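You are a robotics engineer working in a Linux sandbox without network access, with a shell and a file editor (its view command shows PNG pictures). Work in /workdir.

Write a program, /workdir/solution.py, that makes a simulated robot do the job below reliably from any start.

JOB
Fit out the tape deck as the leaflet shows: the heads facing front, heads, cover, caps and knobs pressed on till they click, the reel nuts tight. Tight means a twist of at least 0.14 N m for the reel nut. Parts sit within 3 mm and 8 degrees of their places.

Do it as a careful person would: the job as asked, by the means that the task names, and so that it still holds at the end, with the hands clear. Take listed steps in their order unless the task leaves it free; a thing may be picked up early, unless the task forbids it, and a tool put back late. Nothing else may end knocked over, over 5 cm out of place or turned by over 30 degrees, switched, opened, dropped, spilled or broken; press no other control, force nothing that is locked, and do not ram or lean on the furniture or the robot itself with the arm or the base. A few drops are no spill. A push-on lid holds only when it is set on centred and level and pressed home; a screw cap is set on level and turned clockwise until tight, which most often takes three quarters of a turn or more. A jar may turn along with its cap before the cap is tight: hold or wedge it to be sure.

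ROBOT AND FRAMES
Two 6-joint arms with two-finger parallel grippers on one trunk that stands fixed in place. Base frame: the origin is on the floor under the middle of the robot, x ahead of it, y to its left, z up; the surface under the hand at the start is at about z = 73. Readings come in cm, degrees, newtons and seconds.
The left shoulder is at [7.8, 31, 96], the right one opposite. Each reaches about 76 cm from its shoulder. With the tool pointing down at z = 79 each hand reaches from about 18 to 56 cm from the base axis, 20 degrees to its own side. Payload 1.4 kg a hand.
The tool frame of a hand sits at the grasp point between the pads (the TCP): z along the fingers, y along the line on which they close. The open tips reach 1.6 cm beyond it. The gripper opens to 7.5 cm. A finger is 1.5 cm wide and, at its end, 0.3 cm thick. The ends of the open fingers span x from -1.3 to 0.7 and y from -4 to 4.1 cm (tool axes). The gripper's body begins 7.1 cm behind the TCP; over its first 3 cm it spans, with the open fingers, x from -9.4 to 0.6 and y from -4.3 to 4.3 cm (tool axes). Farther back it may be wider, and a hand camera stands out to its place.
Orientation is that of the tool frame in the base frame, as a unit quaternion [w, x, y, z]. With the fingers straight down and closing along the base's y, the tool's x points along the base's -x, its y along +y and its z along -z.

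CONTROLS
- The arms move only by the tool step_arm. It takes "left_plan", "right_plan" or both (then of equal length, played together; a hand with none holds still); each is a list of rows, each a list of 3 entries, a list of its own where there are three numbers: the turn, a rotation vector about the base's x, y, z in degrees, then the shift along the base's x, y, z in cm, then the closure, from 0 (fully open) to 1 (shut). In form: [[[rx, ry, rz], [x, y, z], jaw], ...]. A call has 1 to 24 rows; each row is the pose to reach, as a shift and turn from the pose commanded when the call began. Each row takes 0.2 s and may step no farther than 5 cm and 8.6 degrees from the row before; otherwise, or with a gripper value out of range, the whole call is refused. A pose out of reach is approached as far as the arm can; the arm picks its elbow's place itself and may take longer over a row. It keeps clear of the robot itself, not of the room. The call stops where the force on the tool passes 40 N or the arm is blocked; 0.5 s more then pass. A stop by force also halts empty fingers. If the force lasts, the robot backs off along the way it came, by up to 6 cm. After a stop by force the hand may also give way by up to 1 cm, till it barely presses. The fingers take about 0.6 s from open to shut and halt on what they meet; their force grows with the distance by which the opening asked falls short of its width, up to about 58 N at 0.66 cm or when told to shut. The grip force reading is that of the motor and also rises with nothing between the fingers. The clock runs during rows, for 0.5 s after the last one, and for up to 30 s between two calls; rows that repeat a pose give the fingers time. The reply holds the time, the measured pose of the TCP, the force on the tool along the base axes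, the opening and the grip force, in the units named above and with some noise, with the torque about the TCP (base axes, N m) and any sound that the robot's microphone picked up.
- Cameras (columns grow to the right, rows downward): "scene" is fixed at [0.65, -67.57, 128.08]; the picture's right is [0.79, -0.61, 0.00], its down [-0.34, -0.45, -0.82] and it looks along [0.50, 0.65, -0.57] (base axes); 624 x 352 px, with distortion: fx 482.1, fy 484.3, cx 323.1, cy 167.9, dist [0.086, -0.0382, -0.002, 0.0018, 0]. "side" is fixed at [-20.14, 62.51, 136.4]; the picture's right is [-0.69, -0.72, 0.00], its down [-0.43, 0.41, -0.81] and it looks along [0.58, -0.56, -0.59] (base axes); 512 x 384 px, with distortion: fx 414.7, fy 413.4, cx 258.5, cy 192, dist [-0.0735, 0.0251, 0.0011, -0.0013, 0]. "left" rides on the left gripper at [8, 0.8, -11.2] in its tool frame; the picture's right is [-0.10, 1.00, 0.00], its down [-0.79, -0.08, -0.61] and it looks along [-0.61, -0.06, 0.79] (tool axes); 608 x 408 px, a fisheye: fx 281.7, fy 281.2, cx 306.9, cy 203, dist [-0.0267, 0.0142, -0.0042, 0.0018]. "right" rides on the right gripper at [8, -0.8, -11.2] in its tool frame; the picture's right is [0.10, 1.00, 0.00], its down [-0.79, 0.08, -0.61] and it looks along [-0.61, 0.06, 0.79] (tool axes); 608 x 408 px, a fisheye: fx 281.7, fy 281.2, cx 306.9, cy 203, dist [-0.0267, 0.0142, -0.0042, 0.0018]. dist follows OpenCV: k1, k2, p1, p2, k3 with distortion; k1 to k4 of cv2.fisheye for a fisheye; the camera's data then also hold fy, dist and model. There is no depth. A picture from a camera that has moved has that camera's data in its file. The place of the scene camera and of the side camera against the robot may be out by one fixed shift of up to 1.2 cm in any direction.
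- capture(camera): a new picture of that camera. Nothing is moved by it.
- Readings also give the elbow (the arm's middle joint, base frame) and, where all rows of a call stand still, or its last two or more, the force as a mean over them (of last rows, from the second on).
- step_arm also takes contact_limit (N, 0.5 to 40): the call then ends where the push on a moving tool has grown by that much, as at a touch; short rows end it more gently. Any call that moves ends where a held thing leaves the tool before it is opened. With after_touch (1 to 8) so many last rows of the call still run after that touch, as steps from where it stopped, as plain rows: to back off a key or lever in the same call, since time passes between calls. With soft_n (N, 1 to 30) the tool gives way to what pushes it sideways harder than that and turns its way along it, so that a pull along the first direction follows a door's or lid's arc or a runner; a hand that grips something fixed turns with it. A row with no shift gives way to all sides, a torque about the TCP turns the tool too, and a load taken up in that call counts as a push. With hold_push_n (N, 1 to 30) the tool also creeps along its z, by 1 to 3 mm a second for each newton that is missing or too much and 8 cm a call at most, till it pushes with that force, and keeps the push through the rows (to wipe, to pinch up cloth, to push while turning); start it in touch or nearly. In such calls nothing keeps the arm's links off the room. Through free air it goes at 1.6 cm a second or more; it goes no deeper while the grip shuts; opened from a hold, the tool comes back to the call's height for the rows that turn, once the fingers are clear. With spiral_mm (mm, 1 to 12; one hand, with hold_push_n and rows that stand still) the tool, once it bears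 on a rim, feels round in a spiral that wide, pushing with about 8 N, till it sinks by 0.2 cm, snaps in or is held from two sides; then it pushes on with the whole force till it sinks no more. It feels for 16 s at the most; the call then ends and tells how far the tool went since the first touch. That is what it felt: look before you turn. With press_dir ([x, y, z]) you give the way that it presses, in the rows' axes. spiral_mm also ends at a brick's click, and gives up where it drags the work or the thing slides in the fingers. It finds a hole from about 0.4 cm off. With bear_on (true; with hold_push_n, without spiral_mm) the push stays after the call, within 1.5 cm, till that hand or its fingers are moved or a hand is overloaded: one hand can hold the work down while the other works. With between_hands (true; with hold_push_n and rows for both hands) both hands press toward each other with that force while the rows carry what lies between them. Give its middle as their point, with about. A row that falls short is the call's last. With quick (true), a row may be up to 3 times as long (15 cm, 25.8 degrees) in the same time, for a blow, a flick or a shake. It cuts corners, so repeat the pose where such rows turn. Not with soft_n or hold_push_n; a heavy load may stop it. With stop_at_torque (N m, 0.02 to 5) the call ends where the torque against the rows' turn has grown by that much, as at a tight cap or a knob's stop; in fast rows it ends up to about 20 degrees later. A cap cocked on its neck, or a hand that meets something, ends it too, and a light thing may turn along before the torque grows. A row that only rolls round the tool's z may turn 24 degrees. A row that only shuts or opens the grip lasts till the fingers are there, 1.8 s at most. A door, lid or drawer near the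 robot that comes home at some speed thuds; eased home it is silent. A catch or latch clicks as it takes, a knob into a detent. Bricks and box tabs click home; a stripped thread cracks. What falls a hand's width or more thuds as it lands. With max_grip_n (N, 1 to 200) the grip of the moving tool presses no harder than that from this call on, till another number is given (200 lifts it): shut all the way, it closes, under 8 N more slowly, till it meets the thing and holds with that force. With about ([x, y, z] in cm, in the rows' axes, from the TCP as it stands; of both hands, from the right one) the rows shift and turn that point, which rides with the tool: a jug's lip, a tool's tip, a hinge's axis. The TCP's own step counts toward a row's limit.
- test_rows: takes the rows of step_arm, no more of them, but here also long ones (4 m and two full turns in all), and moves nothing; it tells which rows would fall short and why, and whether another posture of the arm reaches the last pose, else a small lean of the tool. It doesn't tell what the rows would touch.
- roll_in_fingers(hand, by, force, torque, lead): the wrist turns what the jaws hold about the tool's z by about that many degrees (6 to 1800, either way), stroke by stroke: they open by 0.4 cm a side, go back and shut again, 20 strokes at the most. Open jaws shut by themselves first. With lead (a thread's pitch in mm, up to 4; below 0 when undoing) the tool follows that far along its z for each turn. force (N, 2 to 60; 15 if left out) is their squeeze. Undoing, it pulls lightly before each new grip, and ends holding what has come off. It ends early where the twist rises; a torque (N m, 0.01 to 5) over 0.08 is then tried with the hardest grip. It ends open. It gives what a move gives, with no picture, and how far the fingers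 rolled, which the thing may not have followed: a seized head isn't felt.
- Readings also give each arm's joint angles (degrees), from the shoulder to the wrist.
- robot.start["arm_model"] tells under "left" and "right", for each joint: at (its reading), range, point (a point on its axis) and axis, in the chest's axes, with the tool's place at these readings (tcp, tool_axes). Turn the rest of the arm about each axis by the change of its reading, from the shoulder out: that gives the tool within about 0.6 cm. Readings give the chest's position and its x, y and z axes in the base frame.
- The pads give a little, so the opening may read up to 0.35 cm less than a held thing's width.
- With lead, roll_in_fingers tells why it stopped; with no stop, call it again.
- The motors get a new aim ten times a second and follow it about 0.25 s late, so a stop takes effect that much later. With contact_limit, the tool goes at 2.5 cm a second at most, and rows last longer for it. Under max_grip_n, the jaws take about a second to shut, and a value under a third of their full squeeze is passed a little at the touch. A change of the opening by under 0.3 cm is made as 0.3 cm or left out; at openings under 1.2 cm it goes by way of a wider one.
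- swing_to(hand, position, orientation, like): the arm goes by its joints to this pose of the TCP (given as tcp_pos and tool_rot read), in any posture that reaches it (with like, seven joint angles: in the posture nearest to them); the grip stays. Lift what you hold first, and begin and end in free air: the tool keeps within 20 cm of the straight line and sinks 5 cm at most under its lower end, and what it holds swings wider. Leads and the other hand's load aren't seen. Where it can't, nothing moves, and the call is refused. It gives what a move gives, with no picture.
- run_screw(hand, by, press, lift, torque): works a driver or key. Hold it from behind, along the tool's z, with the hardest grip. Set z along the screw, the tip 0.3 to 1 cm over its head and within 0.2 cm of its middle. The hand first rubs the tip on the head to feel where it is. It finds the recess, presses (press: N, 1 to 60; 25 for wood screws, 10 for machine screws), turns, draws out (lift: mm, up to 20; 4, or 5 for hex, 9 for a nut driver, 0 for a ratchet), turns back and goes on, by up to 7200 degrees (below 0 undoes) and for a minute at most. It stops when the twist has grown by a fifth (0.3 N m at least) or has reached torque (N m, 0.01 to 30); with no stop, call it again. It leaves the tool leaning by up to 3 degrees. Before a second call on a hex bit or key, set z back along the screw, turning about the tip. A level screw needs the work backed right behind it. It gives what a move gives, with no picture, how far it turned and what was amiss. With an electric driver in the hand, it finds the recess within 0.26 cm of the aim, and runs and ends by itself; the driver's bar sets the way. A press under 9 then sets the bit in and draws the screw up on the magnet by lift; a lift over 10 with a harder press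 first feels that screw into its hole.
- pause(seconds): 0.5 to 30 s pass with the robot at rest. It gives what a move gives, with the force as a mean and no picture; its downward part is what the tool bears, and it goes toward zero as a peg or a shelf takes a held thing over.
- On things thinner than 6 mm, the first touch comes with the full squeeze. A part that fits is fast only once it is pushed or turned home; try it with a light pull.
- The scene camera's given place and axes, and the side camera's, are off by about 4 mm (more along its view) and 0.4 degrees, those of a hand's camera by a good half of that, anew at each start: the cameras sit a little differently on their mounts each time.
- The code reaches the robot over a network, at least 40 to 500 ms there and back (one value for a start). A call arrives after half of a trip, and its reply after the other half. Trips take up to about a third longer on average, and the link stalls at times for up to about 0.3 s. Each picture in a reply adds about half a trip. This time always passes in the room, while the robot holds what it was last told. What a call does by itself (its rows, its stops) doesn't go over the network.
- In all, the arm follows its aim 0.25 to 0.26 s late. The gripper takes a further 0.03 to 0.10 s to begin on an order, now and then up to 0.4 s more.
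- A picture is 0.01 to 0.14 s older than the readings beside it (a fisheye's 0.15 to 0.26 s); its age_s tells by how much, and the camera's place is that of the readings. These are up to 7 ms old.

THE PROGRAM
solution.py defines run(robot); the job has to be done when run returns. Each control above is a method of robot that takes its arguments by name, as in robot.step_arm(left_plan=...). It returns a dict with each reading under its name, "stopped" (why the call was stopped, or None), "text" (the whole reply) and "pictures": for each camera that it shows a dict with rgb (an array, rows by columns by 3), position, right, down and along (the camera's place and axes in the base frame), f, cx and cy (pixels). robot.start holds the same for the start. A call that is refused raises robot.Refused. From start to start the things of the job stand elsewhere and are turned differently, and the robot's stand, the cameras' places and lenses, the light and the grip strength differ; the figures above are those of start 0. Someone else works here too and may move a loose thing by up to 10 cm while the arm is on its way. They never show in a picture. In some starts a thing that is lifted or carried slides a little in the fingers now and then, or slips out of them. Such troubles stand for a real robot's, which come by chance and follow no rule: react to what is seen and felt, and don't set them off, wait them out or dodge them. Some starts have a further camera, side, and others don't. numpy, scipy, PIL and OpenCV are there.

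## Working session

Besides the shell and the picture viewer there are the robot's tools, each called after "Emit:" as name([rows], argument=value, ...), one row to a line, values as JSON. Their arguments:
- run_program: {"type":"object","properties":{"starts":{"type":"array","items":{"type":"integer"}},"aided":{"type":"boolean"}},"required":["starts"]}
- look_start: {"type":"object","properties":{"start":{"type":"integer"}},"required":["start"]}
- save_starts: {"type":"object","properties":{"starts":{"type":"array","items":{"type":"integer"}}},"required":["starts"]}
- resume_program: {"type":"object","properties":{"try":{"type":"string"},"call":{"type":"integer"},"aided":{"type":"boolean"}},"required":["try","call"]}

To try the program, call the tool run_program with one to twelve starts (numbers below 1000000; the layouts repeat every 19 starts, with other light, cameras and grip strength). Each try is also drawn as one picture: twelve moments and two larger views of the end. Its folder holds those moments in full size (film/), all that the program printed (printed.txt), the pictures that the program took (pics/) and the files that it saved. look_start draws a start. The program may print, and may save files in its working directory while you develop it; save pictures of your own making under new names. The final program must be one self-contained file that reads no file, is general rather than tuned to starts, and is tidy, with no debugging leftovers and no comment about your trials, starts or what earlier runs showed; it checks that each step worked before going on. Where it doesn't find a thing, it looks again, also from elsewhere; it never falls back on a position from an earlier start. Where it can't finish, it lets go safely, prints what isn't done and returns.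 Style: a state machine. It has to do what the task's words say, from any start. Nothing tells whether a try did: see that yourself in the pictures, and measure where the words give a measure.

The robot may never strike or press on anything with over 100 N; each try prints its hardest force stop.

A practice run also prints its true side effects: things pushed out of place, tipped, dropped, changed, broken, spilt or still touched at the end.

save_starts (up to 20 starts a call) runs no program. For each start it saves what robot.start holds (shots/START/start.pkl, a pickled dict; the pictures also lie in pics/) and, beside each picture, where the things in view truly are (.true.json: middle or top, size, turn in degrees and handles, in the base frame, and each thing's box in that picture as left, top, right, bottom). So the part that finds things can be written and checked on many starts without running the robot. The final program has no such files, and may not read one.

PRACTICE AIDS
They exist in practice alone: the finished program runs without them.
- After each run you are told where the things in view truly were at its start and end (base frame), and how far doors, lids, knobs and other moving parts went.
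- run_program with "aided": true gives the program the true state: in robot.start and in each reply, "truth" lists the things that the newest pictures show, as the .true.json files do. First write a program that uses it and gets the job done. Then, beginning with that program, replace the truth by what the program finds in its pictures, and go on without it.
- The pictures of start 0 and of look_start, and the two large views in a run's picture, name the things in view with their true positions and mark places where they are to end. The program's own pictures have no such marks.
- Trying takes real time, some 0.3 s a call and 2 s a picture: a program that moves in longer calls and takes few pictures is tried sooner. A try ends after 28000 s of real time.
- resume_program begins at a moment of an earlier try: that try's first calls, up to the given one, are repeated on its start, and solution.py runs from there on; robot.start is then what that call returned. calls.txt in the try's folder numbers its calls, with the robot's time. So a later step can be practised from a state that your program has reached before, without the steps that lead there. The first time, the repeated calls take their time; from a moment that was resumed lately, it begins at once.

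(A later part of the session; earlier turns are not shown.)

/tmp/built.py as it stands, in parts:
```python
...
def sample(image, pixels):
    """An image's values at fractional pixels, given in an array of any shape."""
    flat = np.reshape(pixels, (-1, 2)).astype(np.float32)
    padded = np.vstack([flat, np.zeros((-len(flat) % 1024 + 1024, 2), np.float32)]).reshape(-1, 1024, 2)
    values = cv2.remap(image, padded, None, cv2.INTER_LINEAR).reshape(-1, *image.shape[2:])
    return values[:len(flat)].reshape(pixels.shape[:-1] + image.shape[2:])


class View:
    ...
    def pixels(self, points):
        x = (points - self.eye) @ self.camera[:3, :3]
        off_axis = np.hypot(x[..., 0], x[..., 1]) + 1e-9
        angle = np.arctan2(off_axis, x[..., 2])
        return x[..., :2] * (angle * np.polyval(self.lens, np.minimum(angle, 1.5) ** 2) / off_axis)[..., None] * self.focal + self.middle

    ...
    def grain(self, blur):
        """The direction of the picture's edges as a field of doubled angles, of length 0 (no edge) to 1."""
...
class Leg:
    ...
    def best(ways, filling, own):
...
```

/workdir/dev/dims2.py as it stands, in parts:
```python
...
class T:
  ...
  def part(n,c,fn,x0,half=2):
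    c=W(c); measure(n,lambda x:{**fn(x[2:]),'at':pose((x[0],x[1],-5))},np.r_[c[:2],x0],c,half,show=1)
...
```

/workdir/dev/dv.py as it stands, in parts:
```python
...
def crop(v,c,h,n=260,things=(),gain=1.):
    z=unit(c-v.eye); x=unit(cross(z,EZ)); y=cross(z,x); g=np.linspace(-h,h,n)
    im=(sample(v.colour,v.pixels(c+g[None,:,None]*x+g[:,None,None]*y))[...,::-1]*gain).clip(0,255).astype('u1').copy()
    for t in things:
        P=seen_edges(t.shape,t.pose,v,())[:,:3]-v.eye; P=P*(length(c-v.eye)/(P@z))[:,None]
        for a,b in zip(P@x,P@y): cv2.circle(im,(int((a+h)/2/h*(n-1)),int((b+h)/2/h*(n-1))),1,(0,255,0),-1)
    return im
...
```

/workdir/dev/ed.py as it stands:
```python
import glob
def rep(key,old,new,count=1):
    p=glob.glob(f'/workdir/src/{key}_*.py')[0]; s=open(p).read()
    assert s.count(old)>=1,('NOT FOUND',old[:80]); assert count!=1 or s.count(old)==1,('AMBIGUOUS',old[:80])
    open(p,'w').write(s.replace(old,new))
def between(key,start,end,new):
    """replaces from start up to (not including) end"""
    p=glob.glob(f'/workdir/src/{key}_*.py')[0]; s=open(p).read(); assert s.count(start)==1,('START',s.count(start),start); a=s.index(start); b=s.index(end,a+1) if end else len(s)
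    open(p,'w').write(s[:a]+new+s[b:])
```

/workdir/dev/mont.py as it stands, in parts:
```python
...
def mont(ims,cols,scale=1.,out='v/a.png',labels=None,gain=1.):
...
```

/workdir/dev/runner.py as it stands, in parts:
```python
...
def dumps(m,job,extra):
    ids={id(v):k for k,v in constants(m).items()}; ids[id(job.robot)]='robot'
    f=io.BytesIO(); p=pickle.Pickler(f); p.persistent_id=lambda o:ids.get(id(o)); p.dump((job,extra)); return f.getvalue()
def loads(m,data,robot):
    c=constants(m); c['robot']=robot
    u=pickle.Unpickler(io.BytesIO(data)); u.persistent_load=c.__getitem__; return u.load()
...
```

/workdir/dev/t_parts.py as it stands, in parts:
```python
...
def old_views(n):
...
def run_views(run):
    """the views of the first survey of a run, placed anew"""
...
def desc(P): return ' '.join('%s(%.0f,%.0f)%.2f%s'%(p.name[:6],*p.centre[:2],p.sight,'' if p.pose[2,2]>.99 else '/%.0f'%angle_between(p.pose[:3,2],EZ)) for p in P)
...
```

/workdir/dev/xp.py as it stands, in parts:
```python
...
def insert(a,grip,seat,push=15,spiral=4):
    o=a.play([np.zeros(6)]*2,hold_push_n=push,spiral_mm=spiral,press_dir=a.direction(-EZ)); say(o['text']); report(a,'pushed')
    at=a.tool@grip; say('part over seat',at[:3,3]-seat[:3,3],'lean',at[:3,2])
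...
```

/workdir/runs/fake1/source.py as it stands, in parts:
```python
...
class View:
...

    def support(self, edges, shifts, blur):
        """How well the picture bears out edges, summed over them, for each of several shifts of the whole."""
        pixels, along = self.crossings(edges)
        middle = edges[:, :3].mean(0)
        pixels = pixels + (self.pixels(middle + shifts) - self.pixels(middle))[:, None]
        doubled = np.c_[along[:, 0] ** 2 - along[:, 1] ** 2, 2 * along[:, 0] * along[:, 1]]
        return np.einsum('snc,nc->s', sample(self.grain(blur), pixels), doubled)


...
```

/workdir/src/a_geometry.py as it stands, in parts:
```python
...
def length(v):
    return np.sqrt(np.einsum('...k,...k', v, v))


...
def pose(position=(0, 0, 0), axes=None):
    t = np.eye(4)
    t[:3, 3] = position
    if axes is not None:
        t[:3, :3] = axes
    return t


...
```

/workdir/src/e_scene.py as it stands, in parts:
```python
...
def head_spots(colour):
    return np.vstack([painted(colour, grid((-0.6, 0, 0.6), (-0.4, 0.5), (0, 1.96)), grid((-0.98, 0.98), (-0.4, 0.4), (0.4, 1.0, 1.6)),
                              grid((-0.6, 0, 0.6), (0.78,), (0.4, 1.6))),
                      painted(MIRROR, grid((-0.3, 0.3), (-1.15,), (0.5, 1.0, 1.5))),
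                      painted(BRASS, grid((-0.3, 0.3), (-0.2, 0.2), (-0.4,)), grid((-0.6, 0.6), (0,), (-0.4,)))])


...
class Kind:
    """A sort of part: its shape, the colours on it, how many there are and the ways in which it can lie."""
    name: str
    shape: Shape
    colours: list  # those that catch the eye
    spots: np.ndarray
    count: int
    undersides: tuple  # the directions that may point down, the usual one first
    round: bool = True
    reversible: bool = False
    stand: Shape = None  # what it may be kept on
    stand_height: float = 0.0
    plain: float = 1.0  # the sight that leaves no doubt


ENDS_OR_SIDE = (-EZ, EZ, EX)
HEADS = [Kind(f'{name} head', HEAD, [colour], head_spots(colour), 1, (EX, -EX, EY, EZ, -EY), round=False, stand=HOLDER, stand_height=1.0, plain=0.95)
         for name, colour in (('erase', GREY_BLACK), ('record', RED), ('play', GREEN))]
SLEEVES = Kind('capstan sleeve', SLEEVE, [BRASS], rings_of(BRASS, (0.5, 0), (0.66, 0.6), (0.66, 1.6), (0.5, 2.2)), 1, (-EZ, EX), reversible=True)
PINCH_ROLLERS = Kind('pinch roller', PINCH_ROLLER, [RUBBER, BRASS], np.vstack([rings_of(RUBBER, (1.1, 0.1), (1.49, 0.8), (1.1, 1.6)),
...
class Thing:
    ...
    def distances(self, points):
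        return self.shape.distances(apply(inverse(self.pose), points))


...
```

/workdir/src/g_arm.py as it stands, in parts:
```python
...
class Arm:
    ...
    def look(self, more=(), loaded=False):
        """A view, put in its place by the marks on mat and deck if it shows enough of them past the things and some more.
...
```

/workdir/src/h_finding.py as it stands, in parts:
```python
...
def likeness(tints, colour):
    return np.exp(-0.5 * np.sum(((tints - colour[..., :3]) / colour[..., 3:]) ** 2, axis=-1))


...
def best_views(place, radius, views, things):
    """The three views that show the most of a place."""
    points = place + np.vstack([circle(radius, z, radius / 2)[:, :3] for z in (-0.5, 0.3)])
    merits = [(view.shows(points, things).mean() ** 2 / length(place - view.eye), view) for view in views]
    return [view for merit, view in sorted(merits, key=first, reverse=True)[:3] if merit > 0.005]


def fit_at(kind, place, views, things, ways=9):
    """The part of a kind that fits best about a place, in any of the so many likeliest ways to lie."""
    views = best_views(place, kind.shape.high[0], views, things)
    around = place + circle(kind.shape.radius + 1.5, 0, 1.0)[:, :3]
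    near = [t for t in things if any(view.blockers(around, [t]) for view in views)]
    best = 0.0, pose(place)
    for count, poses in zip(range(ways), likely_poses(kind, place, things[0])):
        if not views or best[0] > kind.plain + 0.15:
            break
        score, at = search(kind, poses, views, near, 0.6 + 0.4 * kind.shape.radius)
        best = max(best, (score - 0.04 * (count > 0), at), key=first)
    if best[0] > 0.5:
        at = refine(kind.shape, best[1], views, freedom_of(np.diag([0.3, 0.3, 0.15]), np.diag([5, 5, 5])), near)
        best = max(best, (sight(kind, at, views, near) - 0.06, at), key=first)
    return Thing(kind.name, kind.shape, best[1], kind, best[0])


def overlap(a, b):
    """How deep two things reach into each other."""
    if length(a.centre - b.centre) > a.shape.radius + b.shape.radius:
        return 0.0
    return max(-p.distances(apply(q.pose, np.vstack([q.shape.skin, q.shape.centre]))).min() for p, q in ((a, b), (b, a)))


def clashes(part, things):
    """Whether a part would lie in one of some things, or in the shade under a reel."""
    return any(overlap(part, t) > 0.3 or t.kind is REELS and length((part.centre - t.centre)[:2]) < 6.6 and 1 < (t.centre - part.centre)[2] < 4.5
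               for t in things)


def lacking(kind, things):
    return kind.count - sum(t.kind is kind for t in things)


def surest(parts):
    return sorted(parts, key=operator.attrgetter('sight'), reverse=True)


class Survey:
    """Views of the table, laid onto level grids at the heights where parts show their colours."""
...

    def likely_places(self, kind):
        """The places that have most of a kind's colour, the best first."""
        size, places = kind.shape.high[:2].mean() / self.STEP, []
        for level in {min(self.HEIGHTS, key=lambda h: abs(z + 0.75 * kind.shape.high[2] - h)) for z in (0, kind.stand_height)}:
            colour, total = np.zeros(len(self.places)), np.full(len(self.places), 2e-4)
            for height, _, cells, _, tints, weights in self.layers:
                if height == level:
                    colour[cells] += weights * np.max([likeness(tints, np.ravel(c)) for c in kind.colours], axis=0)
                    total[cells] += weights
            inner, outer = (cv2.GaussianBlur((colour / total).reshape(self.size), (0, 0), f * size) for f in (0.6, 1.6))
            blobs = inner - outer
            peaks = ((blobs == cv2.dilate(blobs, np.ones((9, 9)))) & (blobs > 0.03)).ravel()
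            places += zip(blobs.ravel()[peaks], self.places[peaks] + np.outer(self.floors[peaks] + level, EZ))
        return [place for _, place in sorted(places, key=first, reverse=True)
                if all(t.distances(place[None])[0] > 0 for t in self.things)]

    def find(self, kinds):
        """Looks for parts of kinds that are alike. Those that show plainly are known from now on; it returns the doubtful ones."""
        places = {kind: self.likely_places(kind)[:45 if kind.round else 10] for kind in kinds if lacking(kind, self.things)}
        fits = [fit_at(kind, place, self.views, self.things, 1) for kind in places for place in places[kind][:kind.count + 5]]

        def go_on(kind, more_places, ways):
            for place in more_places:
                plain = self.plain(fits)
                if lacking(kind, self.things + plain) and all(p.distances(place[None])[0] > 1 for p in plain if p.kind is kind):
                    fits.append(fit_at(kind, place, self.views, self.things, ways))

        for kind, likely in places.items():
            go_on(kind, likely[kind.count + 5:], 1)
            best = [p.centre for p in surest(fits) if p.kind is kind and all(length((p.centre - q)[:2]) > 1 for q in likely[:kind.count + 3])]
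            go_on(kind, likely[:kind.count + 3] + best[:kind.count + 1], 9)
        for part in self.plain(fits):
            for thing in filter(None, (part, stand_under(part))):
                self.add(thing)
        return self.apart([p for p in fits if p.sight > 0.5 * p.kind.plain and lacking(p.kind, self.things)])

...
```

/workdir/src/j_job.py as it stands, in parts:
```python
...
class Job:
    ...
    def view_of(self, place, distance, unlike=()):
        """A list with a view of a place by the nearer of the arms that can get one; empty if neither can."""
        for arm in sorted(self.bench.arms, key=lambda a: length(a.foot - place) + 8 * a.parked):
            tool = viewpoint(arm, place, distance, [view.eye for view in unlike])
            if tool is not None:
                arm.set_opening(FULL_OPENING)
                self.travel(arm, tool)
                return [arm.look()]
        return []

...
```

```bash
cd /workdir; cat dev/fake.py
```

```text
"""crude offline stand-in for the robot, to catch logic errors: python dev/fake.py layout ['steps lambda']"""
import sys,os; os.environ['OMP_NUM_THREADS']=os.environ['OPENBLAS_NUM_THREADS']='1'
import t_plan as TP
from t_plan import *
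cv2.setNumThreads(1)
TI=np.linalg.inv(TINTS); MATC=np.log(np.array([62,62,70.])+10)@TINTS.T
def rgb_of(t): return np.exp((np.asarray(t)+MATC)@TI.T)-10
def hit_shape(th,eye,D):
    b=inverse(th.pose); e=apply(b,eye); d=D@b[:3,:3].T+1e-9; best=np.full(len(d),np.inf); N=np.zeros((len(d),3)); sh=th.shape
    if isinstance(sh,Shape):
        for r,z0,z1,x,y in sh.drums:
            o=e-(x,y,0); a=d[:,0]**2+d[:,1]**2; bb=d[:,0]*o[0]+d[:,1]*o[1]; disc=bb*bb-a*(o[0]**2+o[1]**2-r*r); k=np.nonzero(disc>0)[0]
            s=np.sqrt(disc[k]); t0,t1=(-bb[k]-s)/a[k],(-bb[k]+s)/a[k]; u,v=(z0-e[2])/d[k,2],(z1-e[2])/d[k,2]; u,v=np.minimum(u,v),np.maximum(u,v)
            t=np.maximum(t0,u); ok=(t<np.minimum(t1,v))&(t>0)&(t<best[k]); k,t,side=k[ok],t[ok],(t0>u)[ok]; best[k]=t
            N[k]=np.where(side[:,None],(o+d[k]*t[:,None])*(1,1,0)/r,-np.sign(d[k,2:])*EZ)
        solids=sh.solids[len(sh.drums):]
    else: solids=sh.solids
    for so in solids:
        c=so.corners.mean(0)-e; r=length(so.corners-e-c).max(); k=np.nonzero(c@c-(d@c)**2<r*r)[0]
        sl=so.normals@d[k].T; cr=-(so.normals@e+so.offsets)[:,None]/sl; en=np.where(sl<0,cr,-1); t=en.max(0); ok=(t<np.where(sl>0,cr,1e9).min(0))&(t>0)&(t<best[k])
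        best[k[ok]]=t[ok]; N[k[ok]]=so.normals[en.argmax(0)[ok]]
    return best,N@b[:3,:3],e+d*np.where(np.isfinite(best),best,0)[:,None]
class Fake:
    class Refused(Exception): pass
    def __init__(s,n,log):
        s.b=scene(n); s.log=log; s.st=s.b.arms[0].robot.start; s.t=0; s.A={a.side:a for a in s.b.arms}; s.rng=np.random.default_rng(n); s.heard=None; s.dirs={}; s.last_warn=None
        s.b.parts=[p for p in s.b.parts if p.kind is not HOLDERS or True]
        for kind in HEADS:
            if not any(p.kind is kind for p in s.b.parts): s.b.parts.append(Thing(kind.name,HEAD,resting(HEAD,EX,np.array([-20.,-8,0]),0),kind))
        s.full=min([p for p in s.b.parts if p.kind is REELS],key=lambda p:p.centre[0])
        for a in s.b.arms: a.note(s.st); a.cmd=a.reading; a.held=None
        s.start={**s.st,'pictures':{k:s.pic(k) for k in s.A}}; s.seats=[x for st in leaflet() for x in st]; s.on={}
    def pic(s,side):
        a=s.A[side]; p=dict(s.st['pictures'][side]); cam=a.tool@a.calibration.mount
        if side not in s.dirs:
            v=View(p,np.eye(4),np.eye(4),None); s.dirs[side]=v.rays(grid(np.arange(408.),np.arange(608.))[...,::-1].reshape(-1,2))
        D=s.dirs[side]@cam[:3,:3].T; e=cam[:3,3]; down=np.minimum(D[:,2],-1e-3)
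        T=(TABLE_Z-e[2])/down; C=np.tile(rgb_of(FLOOR_TINTS[TABLE_Z]),(len(D),1)); P=e+D*T[:,None]; C[(P[:,1]<TABLE_Y[0])|(abs(P[:,0])>51)|(P[:,1]>40)]*=.6
        t=-e[2]/down; P=e+D*t[:,None]; m=(abs(P[:,:2])<MAT_OUTER).all(1); T[m]=t[m]; C[m]=(150,115,80); m=(abs(P[:,:2])<MAT_INNER).all(1)
        g=np.minimum(abs((P[m,0]+2.464)%4.928-2.464),abs((P[m,1]+2.406)%4.812-2.406)); C[m]=rgb_of((0,0,0))*(1+.5*np.exp(-(g/.06)**2))[:,None]
        for th in s.b.things+[Thing('hand',hand_at(x.opening,x is not a),x.tool) for x in s.b.arms]:
            c=th.centre-e; k=np.nonzero(c@c-(D@c).clip(0)**2<th.shape.radius**2)[0]
            if not len(k): continue
            t,N,L=hit_shape(th,e-.05*EZ*(th.shape is DECK),D[k]); ok=t<T[k]; k,N,L=k[ok],N[ok],L[ok]; T[k]=t[ok]
            if not len(k): continue
            shade=(.8+.25*N[:,2]+.15*N[:,0])[:,None]
            if th.name=='hand': col=np.array([25,25,25.])*(1+.6*N@a.tool[:3,1])[:,None]
            elif th.shape is DECK:
                x,y,z=L.T; col=np.tile((70,40,30.),(len(k),1)); top=(z>-.06)&(abs(x)<PLATE[0])&(abs(y)<PLATE[1]); col[top]=rgb_of(FLOOR_TINTS[PLATE_Z]); col[top&(y<-3)]*=.8; col[z>0]=(105,100,95)
                for p_ in SPINDLES: col[(z<0)&(abs(np.hypot(x-p_[0],y-p_[1])-6.58)<.06)]*=.4
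                for (sx,sy),ink in zip(SLOTS,((20,20,20),(160,30,30),(20,130,60))):
                    col[(z<0)&(abs(x-sx)<1.51)&(y>-8.41)&(y<-7.38)]=ink; col[(z>.7)&(abs(x-sx)<.63)&(abs(y-sy)<.23)]=15
            elif th.kind is None: col=rgb_of(WOOD[0])
            else:
                sp=th.kind.spots; col=rgb_of(sp[np.argmin((sp[:,:3]**2).sum(1)-2*L@sp[:,:3].T,1),3:6])
                r=np.hypot(L[:,0],L[:,1])
                if th.kind in(REELS,REEL_TABLES,NUTS,SLEEVES,PINCH_ROLLERS,GUIDE_ROLLERS): col[r<(.42 if th.kind in(REELS,REEL_TABLES,NUTS) else .32)]=15
                if th.kind is REELS: col[r<2.16]*=1.3; col[(abs(r-4.2)<.8)&(np.sin(3*np.arctan2(L[:,1],L[:,0]))>.7)]=rgb_of(TAPE[0]) if th is s.full else 30
            C[k]=col*shade
        im=cv2.GaussianBlur(C.reshape(408,608,3).astype('f4'),(0,0),.7)+s.rng.normal(0,1.5,(408,608,1)); p['rgb']=im.clip(0,255).astype('u1')
        c=a.reading@inverse(TP.toolp(s.st,side))@camera_pose(p); p.update(position=c[:3,3],right=c[:3,0],down=c[:3,1],along=c[:3,2]); return p
    def reply(s,stopped=None,text='',pictures={}):
        o=dict(stopped=stopped,text=text,time=s.t,pictures=pictures)
        if s.heard: o['heard'],s.heard=s.heard,None
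        for k,a in s.A.items():
            q=Rotation.from_matrix(a.reading[:3,:3]).as_quat(); o.update({k+'_tcp_pos':list(a.reading[:3,3]),k+'_tool_rot':[q[3],*q[:3]],k+'_gripper_width':a.opening,k+'_ft_force':[0,0,0.],k+'_wrist_torque':[0,0,0.]})
        return o
    def capture(s,camera): s.t+=.5; return s.reply(pictures={camera:s.pic(camera)})
    def seat_of(s,p,reach):
        for x in s.seats:
            if x.kind is p.kind and x not in [v for k,v in s.on.items() if k is not p]:
                o=apply(inverse(x.pose(s.b))@p.pose,p.shape.low[2]*EZ)-p.shape.low[2]*EZ
                if length(o[:2])<reach and o[2]<x.entry+.3: return x,o
        return None,None
    def contact(s,a):
        """how far the hand is held above its command"""
        if a.held:
            p=a.held[0]; x,o=s.seat_of(p,1.)
            if x:
                if o[2]>x.entry: s.on.pop(p,None)
                elif length(o[:2])<(.3 if p.shape is HEAD else .13): s.on[p]=x
                floor=x.entry if p not in s.on else getattr(p,'thread',THREAD_START) if p.kind is NUTS else .2*(x.clicks and not getattr(p,'snapped',0))
                if p in s.on and x.clicks and floor-o[2]>.7 and not getattr(p,'snapped',0): p.snapped=1; s.heard='snap'; floor=0
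                return floor-o[2]
            sk=apply(p.pose,p.shape.skin); return (floor_heights(sk,s.b.deck)-sk[:,2]).max()
        if a.opening<.5:
            tip=apply(a.tool,LOWEST_CORNERS[0])
            for p,x in s.on.items():
                d=tip-p.pose[:3,3]
                if length(d[:2])<p.shape.high[0] and d[2]<p.shape.high[2]:
                    if p.kind is NUTS: s.turn_nut(p,(heading(d)-getattr(p,'ang',heading(d))+180)%360-180); p.ang=heading(d)
                    return p.shape.high[2]-d[2]
        return 0
    def turn_nut(s,p,deg):
        p.thread=getattr(p,'thread',THREAD_START)+deg/360*PITCH; tight=p.thread<0; p.thread=max(0,p.thread); p.pose=pose(p.thread*EZ)@s.on[p].pose(s.b); return tight
    def step_arm(s,left_plan=None,right_plan=None,stop_at_torque=None,max_grip_n=None):
        a,plan_=(s.A['left'],left_plan) if left_plan else (s.A['right'],right_plan); c0=a.cmd; prev=np.zeros(6); s.t+=.8; text=''
        if len(plan_)>24: raise s.Refused('rows')
        R=np.array([r[0]+r[1] for r in plan_]); dR=np.diff(np.vstack([np.zeros(6),R]),axis=0)
        if length(dR[:,:3]).max()>8.6 or length(dR[:,3:]).max()>5: raise s.Refused('step too long')
        for rot,sh,jaw in plan_:
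            s.t+=.2; want=moved(c0,sh,np.radians(rot)); q,room=a.calibration.kinematics.solve(want)
            if room[0]<-.3 and np.degrees(np.minimum(q[0]-a.calibration.kinematics.limits[:,0],a.calibration.kinematics.limits[:,1]-q[0])).min()<-.3 or room[0]<-9: s.log('FAKE out of reach',a.side,np.degrees(q[0])); text='out of reach'; continue
            before=a.tool; a.cmd=a.reading=want
            if a.held and a.held[0].kind is NUTS and a.held[0] in s.on and hasattr(a.held[0],'thread'):
                if s.turn_nut(a.held[0],np.degrees(difference(a.tool,before)[5])) and stop_at_torque: return s.reply('torque')
            else:
                if a.held: a.held[0].pose=a.tool@a.held[1]
                up=max(0,s.contact(a)); a.reading=a.calibration.reading(pose(up*EZ)@a.tool) if up else want
                if a.held: a.held[0].pose=a.tool@a.held[1]
            w=(1-jaw)*7.5
            if a.held and w>a.opening+.2:
                p=a.held[0]; a.held=None
                if p in s.on: p.pose=pose(EZ*(getattr(p,'thread',THREAD_START) if p.kind is NUTS else 0))@s.on[p].pose(s.b)
                s.log('FAKE released',p.name,p in s.on)
            if not a.held:
                for p in s.b.parts if w<a.opening-.2 else []:
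                    t=inverse(a.tool)@p.pose; sk=apply(t,p.shape.skin); k=(abs(sk[:,0]+.3)<1.3)&(sk[:,2]<1.6)&(sk[:,2]>-2)
                    if p.kind not in(None,HOLDERS) and k.any() and abs(sk[k,1]).max()<a.opening/2+.1:
                        k|=p.kind is not REELS; y0,y1=sk[k,1].min(),sk[k,1].max()
                        if y1-y0>w:
                            g=moved(t,-EY*(y0+y1)/2); a.held=p,g; w=y1-y0-.1; s.log('FAKE gripped',p.name,(y0+y1)/2)
                            if p.kind is NUTS and p in s.on: p.thread=getattr(p,'thread',THREAD_START)
                a.opening=w
            F=arm_balls(a,a.calibration.kinematics.solve(a.reading)[0][0],a.opening); mine=a.held and a.held[0]
            for th in obstacles(a,mine)+other_hand(a):
                g=clearance(F,[th],.1)
                if mine and th.name!='stand' and not s.seat_of(mine,1.)[0] and th.name!='holder': g=min(g,clearance(balls(apply(mine.pose,mine.shape.skin),0),[th],.1)+.1)
                if g<-.12 and s.last_warn!=(th.name,round(g,1)): s.log('FAKE TOUCH',a.side,th.name,g); s.last_warn=th.name,round(g,1)
        return s.reply(text=text)
if __name__=='__main__':
    import runner
    n=int(sys.argv[1]); os.makedirs(f'/workdir/runs/fake{n}',exist_ok=True); os.chdir(f'/workdir/runs/fake{n}')
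    f=Fake(n,lambda *a:sys.modules['sol'].note(*a))
    runner.main(f,eval('lambda s:'+sys.argv[2]) if len(sys.argv)>2 else None,1500); print('robot time',f.t)
```

```bash
cd /workdir/dev; cat > f9.py <<'E'
from t_parts import *
import os
def cached(a):
    p=f'/tmp/views_{a}.pkl'
    if not os.path.exists(p):
        views,deck=old_views(int(a)) if a.isdigit() else run_views(a); S=Survey(views,[deck]); [S.find(k) for k in LOOK_ALIKES[:-2]]
        open(p,'wb').write(runner.dumps(m,types.SimpleNamespace(robot=Halt,views=views,things=S.things),None))
    j,_=runner.loads(m,open(p,'rb').read(),Halt); return j.views,j.things
import types
if __name__=='__main__':
  for a in sys.argv[1:]:
    views,things=cached(a); S=Survey(views,things); t0=time.time()
    P=S.likely_places(HEADS[0])[:70]; F=[fit_at(HEADS[0],p,views,S.things,1) for p in P]; k=int(np.argmax([f.sight for f in F]))
    print(a,len(P),'%.1fs'%(time.time()-t0),k,desc(surest(F)[:4]),desc([t for t in things if t.kind in HEADS]),flush=True)
E
(timeout 560 python f9.py 013_start96 013_start101 0 1 2 3 4 5 6 7 8 > /tmp/o1 2>&1 &
timeout 560 python f9.py 013_start105 013_start95 9 10 11 12 13 14 15 16 17 18 > /tmp/o2 2>&1; wait); cat /tmp/o1 /tmp/o2
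```

```text
013_start96 70 9.8s 36 erase (-22,-11)1.00 erase (-22,-11)1.00 erase (-22,-11)1.00 erase (-41,11)0.84 record(-28,-11)1.13 play h(-34,-11)1.10
013_start101 70 10.1s 55 erase (-22,-11)0.97 erase (-22,-11)0.97 erase (41,9)0.92 erase (-41,12)0.89 record(-28,-11)1.13
0 70 14.8s 0 erase (-22,-11)0.97 erase (-34,-11)0.76 erase (-22,-11)0.64 erase (31,6)0.63 play h(-34,-11)1.02
1 70 10.3s 0 erase (-22,-11)1.02 erase (-28,-11)0.90 erase (-28,-11)0.88 erase (-22,-10)0.87 record(-28,-11)1.22 play h(-34,-11)1.04
2 70 10.0s 58 erase (-34,-11)0.80 erase (-39,-12)0.62 erase (30,9)0.58 erase (-25,-12)0.57 
3 70 13.9s 0 erase (-22,-11)1.02 erase (-34,-11)0.81 erase (7,-14)0.67 erase (17,12)0.67 record(-28,-11)1.22 play h(-34,-11)0.97
4 70 14.4s 0 erase (-22,-11)0.94 erase (-22,-10)0.84 erase (-34,-11)0.78 erase (-28,-11)0.75 record(-28,-11)1.15 play h(-34,-11)0.96
5 70 13.9s 0 erase (-22,-11)0.99 erase (-34,-11)0.85 erase (17,12)0.70 erase (8,-14)0.64 play h(-34,-11)1.09 record(-28,-11)1.05
6 70 13.3s 2 erase (-22,-11)0.99 erase (-22,-11)0.99 erase (-28,-11)0.88 erase (31,7)0.81 play h(-34,-11)1.11 record(-28,-11)1.10
7 70 13.2s 0 erase (-22,-11)0.94 erase (-34,-11)0.84 erase (-34,-11)0.82 erase (17,11)0.74 record(-28,-14)0.97/91 play h(-34,-11)0.95
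8 70 14.8s 0 erase (-22,-11)1.07 erase (-22,-11)1.04 erase (30,7)0.74 erase (-3,-17)0.68 record(-28,-11)1.19 play h(-34,-11)1.04
013_start105 70 10.5s 66 erase (-22,-11)0.99 erase (-22,-11)0.99 erase (-22,-11)0.99 erase (-41,11)0.88 record(-28,-11)1.11 play h(-34,-11)1.01
013_start95 70 10.5s 50 erase (-22,-11)1.02 erase (-22,-11)1.01 erase (41,-7)0.93 erase (41,9)0.86 record(-25,-10)0.96/90
9 70 11.2s 63 erase (-34,-11)0.79 erase (5,-14)0.68 erase (-35,-18)0.66 erase (2,-14)0.65 record(-28,-11)1.10 play h(-34,-11)0.97
10 70 10.4s 0 erase (-22,-11)0.95 erase (-34,-11)0.73 erase (13,-14)0.71 erase (-23,-11)0.70 record(-28,-11)1.14 play h(-34,-11)1.01
11 70 9.5s 1 erase (-22,-11)1.07 erase (-28,-11)0.92 erase (-28,-11)0.91 erase (-22,-10)0.90 record(-28,-11)1.19 play h(-34,-8)0.99/90
12 70 12.5s 59 erase (-22,-11)1.04 erase (-22,-11)1.01 erase (-22,-11)0.99 erase (39,-2)0.82 record(-28,-11)1.13
13 70 14.2s 33 erase (-22,-11)0.95 erase (-22,-11)0.94 erase (-22,-10)0.75 erase (17,-14)0.58 play h(-34,-11)1.04
14 70 14.2s 8 erase (-22,-11)1.04 erase (-22,-11)0.94 erase (-22,-10)0.91 erase (11,-14)0.65 play h(-34,-11)1.03
15 70 13.8s 0 erase (-22,-11)0.98 erase (-22,-11)0.98 erase (-28,-11)0.79 erase (-28,-11)0.79 record(-28,-11)1.10 play h(-34,-11)1.00
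16 70 14.5s 38 erase (32,-5)0.80 erase (-34,-11)0.72 erase (-34,-11)0.72 erase (17,12)0.72 record(-28,-11)1.07
17 70 12.4s 48 erase (-30,9)0.90 erase (-22,-11)0.80 erase (-22,-11)0.80 erase (-22,-11)0.79 
18 70 13.2s 1 erase (-22,-11)0.89 erase (-28,-11)0.87 erase (-22,-11)0.79 erase (-22,-11)0.75 record(-28,-11)1.11
```

```bash
cd /workdir/dev; cat > f10.py <<'E'
from f9 import *
ims=[]
for a,c in [('013_start101',(-22.2,-10.9,1.9)),('013_start101',(41,9,1.9)),('013_start95',(41,-7,1.9)),('17',(-30,9,1.9)),('17',(-22.2,-10.9,1.9)),('16',(32,-5,1.9))]:
    views,things=cached(a); c=np.array(c,float)
    t=fit_at(HEADS[0],c,views,things,1); print(a,desc([t]))
    ims+=[crop(v,c,4,200,[t]*k,gain=1.6) for v in (best_views(c,1,views,things)*3)[:2] for k in (0,1)]
mont(ims,8,1,'/workdir/v/a.png')
E
python f10.py
```

```text
013_start101 erase (-22,-11)0.98
013_start101 erase (41,9)0.00
013_start95 erase (41,-7)0.00
17 erase (-30,9)0.42
17 erase (-22,-11)0.81
16 erase (32,-5)0.00
```

View /workdir/v/a.png

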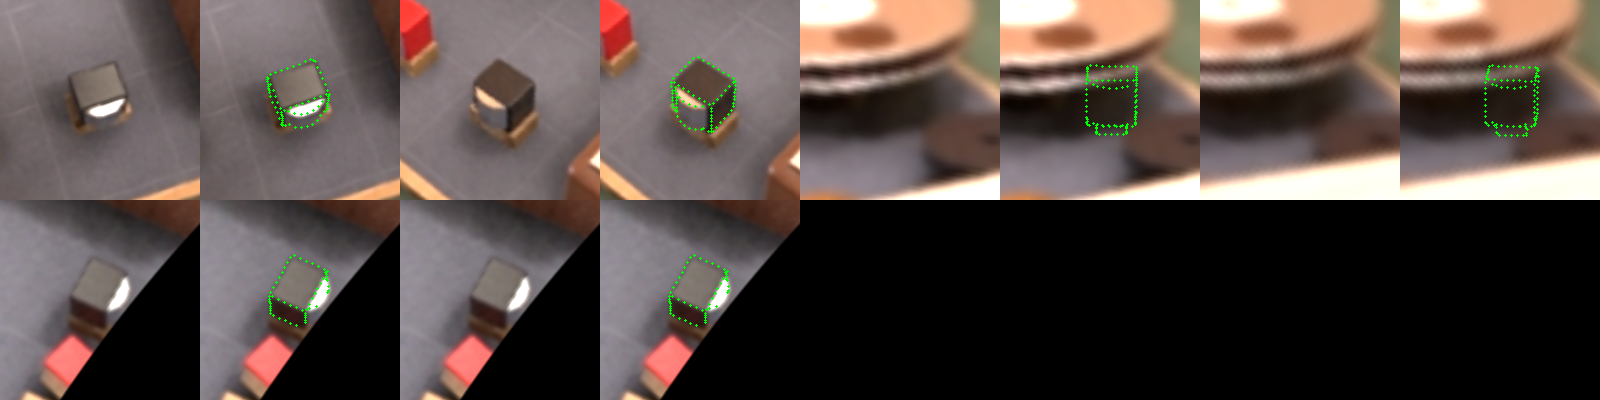

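```bash
cd /workdir/dev; cat > f11.py <<'E'
from f9 import *
def odd(S,level,mode):
    size=1/S.STEP; colour,total=np.zeros(len(S.places)),np.full(len(S.places),2e-4); fl=np.array([FLOOR_TINTS[z] for z in S.floors])
    for height,v,cells,pts,tints,w in S.layers:
        if height==level:
            if mode==0: f=1-np.exp(-.5*np.sum(((tints-fl[cells])/(.25,.08,.06))**2,1))
            else: f=length(sample(cv2.GaussianBlur(length(v.grain(0))[...,None].astype('f4')**2,(0,0),2)[...,None],v.pixels(pts)))
            colour[cells]+=w*f; total[cells]+=w
    inner,outer=(cv2.GaussianBlur((colour/total).reshape(S.size),(0,0),f*size) for f in (.7,2.))
    b=inner-outer; pk=((b==cv2.dilate(b,np.ones((9,9))))&(b>.03)).ravel()
    P=sorted(zip(b.ravel()[pk],S.places[pk]+np.outer(S.floors[pk]+level,EZ)),key=first,reverse=True)
    return [p for _,p in P if not clashes(Thing('',CAP,pose(p-EZ*.7)),S.things)]
for a in sys.argv[1:]:
    views,things=cached(a); S=Survey(views,things); c=np.array([-22.2,-10.9,1.9]); out=[]
    for mode in (0,1):
        for level in (1.2,2.4):
            P=odd(S,level,mode); out.append((len(P),[(k,round(length((p-c)[:2]),1)) for k,p in enumerate(P) if length((p-c)[:2])<1.5][:1]))
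    print(a,out,flush=True)
E
(timeout 560 python f11.py 013_start96 013_start101 0 1 2 3 4 5 6 7 8 > /tmp/o1 2>&1 &
timeout 560 python f11.py 013_start105 013_start95 9 10 11 12 13 14 15 16 17 18 > /tmp/o2 2>&1; wait); cat /tmp/o1 /tmp/o2
```

```text
013_start96 [(108, [(22, 0.9)]), (112, [(35, 0.5)]), (121, [(10, 0.5)]), (127, [(13, 0.5)])]
013_start101 [(102, [(17, 0.6)]), (111, [(53, 0.5)]), (125, [(13, 0.2)]), (135, [(17, 0.5)])]
0 [(105, []), (116, []), (118, [(51, 1.4)]), (142, [(22, 0.6)])]
1 [(100, [(30, 1.1)]), (116, [(46, 1.1)]), (110, [(32, 0.6)]), (140, [(16, 0.5)])]
2 [(98, [(2, 0.3)]), (118, [(7, 1.1)]), (111, [(0, 0.2)]), (142, [(1, 1.1)])]
3 [(101, [(21, 1.1)]), (110, [(31, 1.4)]), (111, [(39, 1.1)]), (135, [(33, 0.5)])]
4 [(96, [(27, 1.1)]), (124, []), (106, [(40, 1.1)]), (139, [(36, 0.5)])]
5 [(87, [(28, 1.1)]), (113, [(35, 1.4)]), (107, [(45, 1.1)]), (133, [(30, 0.5)])]
6 [(100, [(30, 1.1)]), (115, [(45, 1.5)]), (121, [(22, 0.6)]), (138, [(6, 0.7)])]
7 [(102, [(25, 1.1)]), (121, [(40, 1.4)]), (106, [(36, 1.1)]), (135, [(34, 0.5)])]
8 [(102, [(6, 0.9)]), (115, [(8, 1.4)]), (113, [(6, 0.4)]), (136, [(0, 0.5)])]
013_start105 [(96, [(40, 0.6)]), (96, [(50, 0.8)]), (108, [(3, 0.2)]), (116, [(7, 0.5)])]
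013_start95 [(113, [(8, 0.9)]), (109, [(43, 1.1)]), (113, [(12, 0.5)]), (127, [(26, 0.5)])]
9 [(97, [(18, 0.5)]), (122, []), (112, [(0, 0.2)]), (137, [(0, 1.4)])]
10 [(99, [(28, 1.1)]), (116, [(36, 1.4)]), (115, [(18, 0.8)]), (136, [(9, 0.8)])]
11 [(95, [(27, 1.1)]), (126, []), (117, [(31, 0.8)]), (133, [(20, 0.9)])]
12 [(102, [(8, 1.1)]), (113, [(20, 1.4)]), (108, [(24, 0.5)]), (128, [(4, 0.5)])]
13 [(95, []), (118, []), (122, [(54, 1.1)]), (135, [(16, 0.5)])]
14 [(95, [(32, 1.1)]), (124, []), (110, [(36, 0.6)]), (142, [(17, 0.5)])]
15 [(95, [(35, 1.1)]), (120, []), (115, [(42, 0.4)]), (148, [(13, 0.5)])]
16 [(107, [(10, 0.5)]), (117, []), (124, [(0, 0.2)]), (136, [(2, 1.4)])]
17 [(94, [(12, 1.2)]), (104, []), (99, [(13, 1.1)]), (126, [(13, 1.5)])]
18 [(110, [(59, 1.1)]), (121, []), (116, [(25, 0.6)]), (138, [(12, 0.7)])]
```

```bash
cd /workdir/dev; cat > f11.py <<'E'
from f9 import *
def odd(S,level,mode):
    size=1/S.STEP; colour,total=np.zeros(len(S.places)),np.full(len(S.places),2e-4)
    for height,v,cells,pts,tints,w in S.layers:
        if height==level:
            g=v.grain(0); e=length(g); sg=(5,8)[mode]
            f=cv2.GaussianBlur(e*e,(0,0),sg)-length(cv2.GaussianBlur(g*e[...,None],(0,0),sg))
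            colour[cells]+=w*sample(f,v.pixels(pts)); total[cells]+=w
    inner,outer=(cv2.GaussianBlur((colour/total).reshape(S.size),(0,0),f*size) for f in (.6,1.6))
    b=inner-outer; pk=((b==cv2.dilate(b,np.ones((9,9))))&(b>.01)).ravel()
    P=sorted(zip(b.ravel()[pk],S.places[pk]+np.outer(S.floors[pk]+level,EZ)),key=first,reverse=True)
    return [p for _,p in P if not clashes(Thing('',CAP,pose(p-EZ*.7)),S.things)]
for a in sys.argv[1:]:
    views,things=cached(a); S=Survey(views,things); c=np.array([-22.2,-10.9,1.9]); out=[]
    for mode in (0,1):
        for level in (1.2,2.4):
            P=odd(S,level,mode); out.append((len(P),[(k,round(length((p-c)[:2]),1)) for k,p in enumerate(P) if length((p-c)[:2])<1.5][:1]))
    print(a,out,flush=True)
E
(timeout 560 python f11.py 013_start96 013_start101 0 1 2 3 4 5 6 7 8 > /tmp/o1 2>&1 &
timeout 560 python f11.py 013_start105 013_start95 9 10 11 12 13 14 15 16 17 18 > /tmp/o2 2>&1; wait); cat /tmp/o1 /tmp/o2
```

```text
013_start96 [(96, [(5, 0.5)]), (114, [(4, 0.3)]), (106, [(0, 0.2)]), (111, [(0, 0.3)])]
013_start101 [(119, [(4, 0.5)]), (127, [(1, 0.5)]), (113, [(0, 0.5)]), (116, [(0, 0.3)])]
0 [(90, [(18, 1.4)]), (109, [(15, 0.6)]), (92, [(16, 1.4)]), (114, [(5, 0.6)])]
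1 [(97, [(10, 0.4)]), (116, [(7, 0.3)]), (104, [(6, 0.4)]), (114, [(2, 0.3)])]
2 [(99, [(5, 1.1)]), (126, []), (98, [(6, 0.7)]), (111, [(12, 0.8)])]
3 [(109, [(17, 1.3)]), (117, [(7, 0.5)]), (105, [(8, 1.4)]), (117, [(2, 0.2)])]
4 [(100, [(15, 0.9)]), (114, [(12, 0.6)]), (101, [(11, 1.4)]), (118, [(4, 0.6)])]
5 [(106, [(12, 0.9)]), (107, [(4, 0.5)]), (105, [(8, 1.4)]), (110, [(1, 0.2)])]
6 [(98, [(9, 0.4)]), (113, [(2, 0.7)]), (98, [(4, 0.2)]), (113, [(2, 0.7)])]
7 [(113, [(15, 0.8)]), (122, [(4, 0.5)]), (104, [(8, 1.4)]), (124, [(2, 0.2)])]
8 [(100, [(16, 0.4)]), (118, [(7, 0.7)]), (103, [(5, 0.4)]), (108, [(2, 0.7)])]
013_start105 [(106, [(3, 0.2)]), (124, [(2, 0.5)]), (103, [(0, 0.2)]), (113, [(0, 0.3)])]
013_start95 [(108, [(6, 0.5)]), (109, [(9, 0.7)]), (113, [(2, 0.5)]), (103, [(2, 0.5)])]
9 [(114, [(2, 1.1)]), (122, []), (102, [(4, 0.4)]), (120, [])]
10 [(113, [(15, 0.8)]), (124, [(4, 0.6)]), (102, [(11, 1.4)]), (113, [(3, 0.2)])]
11 [(97, [(13, 0.4)]), (121, [(16, 0.7)]), (100, [(6, 0.4)]), (115, [(5, 0.7)])]
12 [(96, [(15, 0.3)]), (108, [(4, 0.5)]), (94, [(5, 0.4)]), (105, [(3, 0.5)])]
13 [(89, [(22, 1.1)]), (112, [(14, 0.5)]), (94, [(19, 0.4)]), (107, [(9, 0.5)])]
14 [(106, [(14, 0.4)]), (111, [(16, 0.5)]), (99, [(9, 0.4)]), (98, [(7, 0.7)])]
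15 [(102, [(13, 0.4)]), (115, [(7, 0.7)]), (103, [(7, 0.4)]), (111, [(2, 0.7)])]
16 [(100, [(1, 1.2)]), (121, []), (102, [(3, 1.4)]), (109, [])]
17 [(93, [(7, 0.6)]), (107, [(4, 0.8)]), (98, [(2, 0.4)]), (98, [(1, 0.5)])]
18 [(100, [(14, 0.2)]), (118, [(9, 0.7)]), (102, [(5, 0.2)]), (110, [(2, 0.7)])]
```

```bash
cd /workdir/dev; cat > /tmp/e1.py <<'E'
import sys; sys.path.insert(0,'/workdir/dev')
from ed import *
rep('d','''    def support(self, edges, shifts, blur):''','''    @functools.cached_property
    def corners(self):
        """How many edges of different directions meet about each pixel."""
        strength = length(self.grain(0))
        return cv2.GaussianBlur(strength ** 2, (0, 0), 8) - length(cv2.GaussianBlur(self.grain(0) * strength[..., None], (0, 0), 8))

    def support(self, edges, shifts, blur):''')
between('h','    def likely_places(self, kind):','    def find(self, kinds):','''    def likely_places(self, kind):
        """The places that have most of a kind's colour or, if that is like the mat's, most corners; the best first."""
        size, peaks, places = kind.shape.high[:2].mean() / self.STEP, [], []
        for level in {min(self.HEIGHTS, key=lambda h: abs(z + 0.75 * kind.shape.high[2] - h)) for z in (0, kind.stand_height)}:
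            feature, total = np.zeros(len(self.places)), np.full(len(self.places), 2e-4)
            for height, view, cells, points, tints, weights in self.layers:
                if height == level:
                    matches = [likeness(tints, np.ravel(colour)) for colour in kind.colours] or [3 * sample(view.corners, view.pixels(points))]
                    feature[cells] += weights * np.max(matches, axis=0)
                    total[cells] += weights
            inner, outer = (cv2.GaussianBlur((feature / total).reshape(self.size), (0, 0), f * size) for f in (0.6, 1.6))
            blobs = inner - outer
            tops = ((blobs == cv2.dilate(blobs, np.ones((9, 9)))) & (blobs > 0.03)).ravel()
            peaks += zip(blobs.ravel()[tops], self.places[tops] + np.outer(self.floors[tops] + level, EZ))
        for _, place in sorted(peaks, key=first, reverse=True):
            taken = any(t.distances(place[None])[0] < 0 or shades(t, place) for t in self.things)
            places += [] if taken or any(length((place - other)[:2]) < 0.7 for other in places) else [place]
        return places

''')
between('h','def clashes(part, things):','def lacking(','''def shades(thing, place):
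    """Whether a place lies in the shade under a reel, where no part is."""
    return thing.kind is REELS and length((place - thing.centre)[:2]) < 6.6 and 1 < (thing.centre - place)[2] < 4.5


def clashes(part, things):
    return any(overlap(part, t) > 0.3 or shades(t, part.centre) for t in things)


''')
rep('h','''        places = {kind: self.likely_places(kind)[:45 if kind.round else 10] for kind in kinds if lacking(kind, self.things)}''',
'''        places = {kind: self.likely_places(kind)[:45 if kind.round else 16] for kind in kinds if lacking(kind, self.things)}''')
rep('h','''            go_on(kind, likely[:kind.count + 3] + best[:kind.count + 1], 9)''','''            go_on(kind, likely[:kind.count + 3] + best[:kind.count + 1] + likely[kind.count + 3:] * (not kind.colours), 9)''')
rep('h','''    return Thing(kind.name, kind.shape, best[1], kind, best[0])''','''    nearest = min([length(place - view.eye) for view in views], default=0)
    return Thing(kind.name, kind.shape, best[1], kind, best[0] * np.interp(nearest, (35, 45), (1, 0.7)))''')
between('e','HEADS = [Kind(','SLEEVES = ','''HEADS = [Kind(f'{name} head', HEAD, [colour] * (name != 'erase'), head_spots(colour), 1, (EX, -EX, EY, EZ, -EY),
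              round=False, stand=HOLDER, stand_height=1.0, plain=0.95)
         for name, colour in (('erase', GREY_BLACK), ('record', RED), ('play', GREEN))]
''')
rep('e','# those that catch the eye','# those that stand out against the mat')
rep('j','''                return [arm.look()]
        return []''','''                return [view for view in [arm.look()] if view.placed or not view.doubtful]
        return []''')
E
python /tmp/e1.py; grep -n "placed" ../src/*.py | grep -v "placed(" 
```

```text
../src/g_arm.py:139:            view.placed = fix.sound()
../src/g_arm.py:140:            if view.placed or fix.on_mat[1] + fix.on_deck[1] < 60:
../src/g_arm.py:142:        note('   look', self.side, view.placed, fix.on_mat, fix.on_deck, difference(fix.camera @ inverse(calibration.mount) @ pose(TIP), view.tool @ pose(TIP))[:3])  # dev
../src/g_arm.py:143:        if view.placed:
../src/j_job.py:126:                return [view for view in [arm.look()] if view.placed or not view.doubtful]
../src/j_job.py:245:                and self.searches < 8 and views and views[0].placed and is_gone(p, views[0], self.bench.things)]
../src/j_job.py:381:        if view.placed:
```

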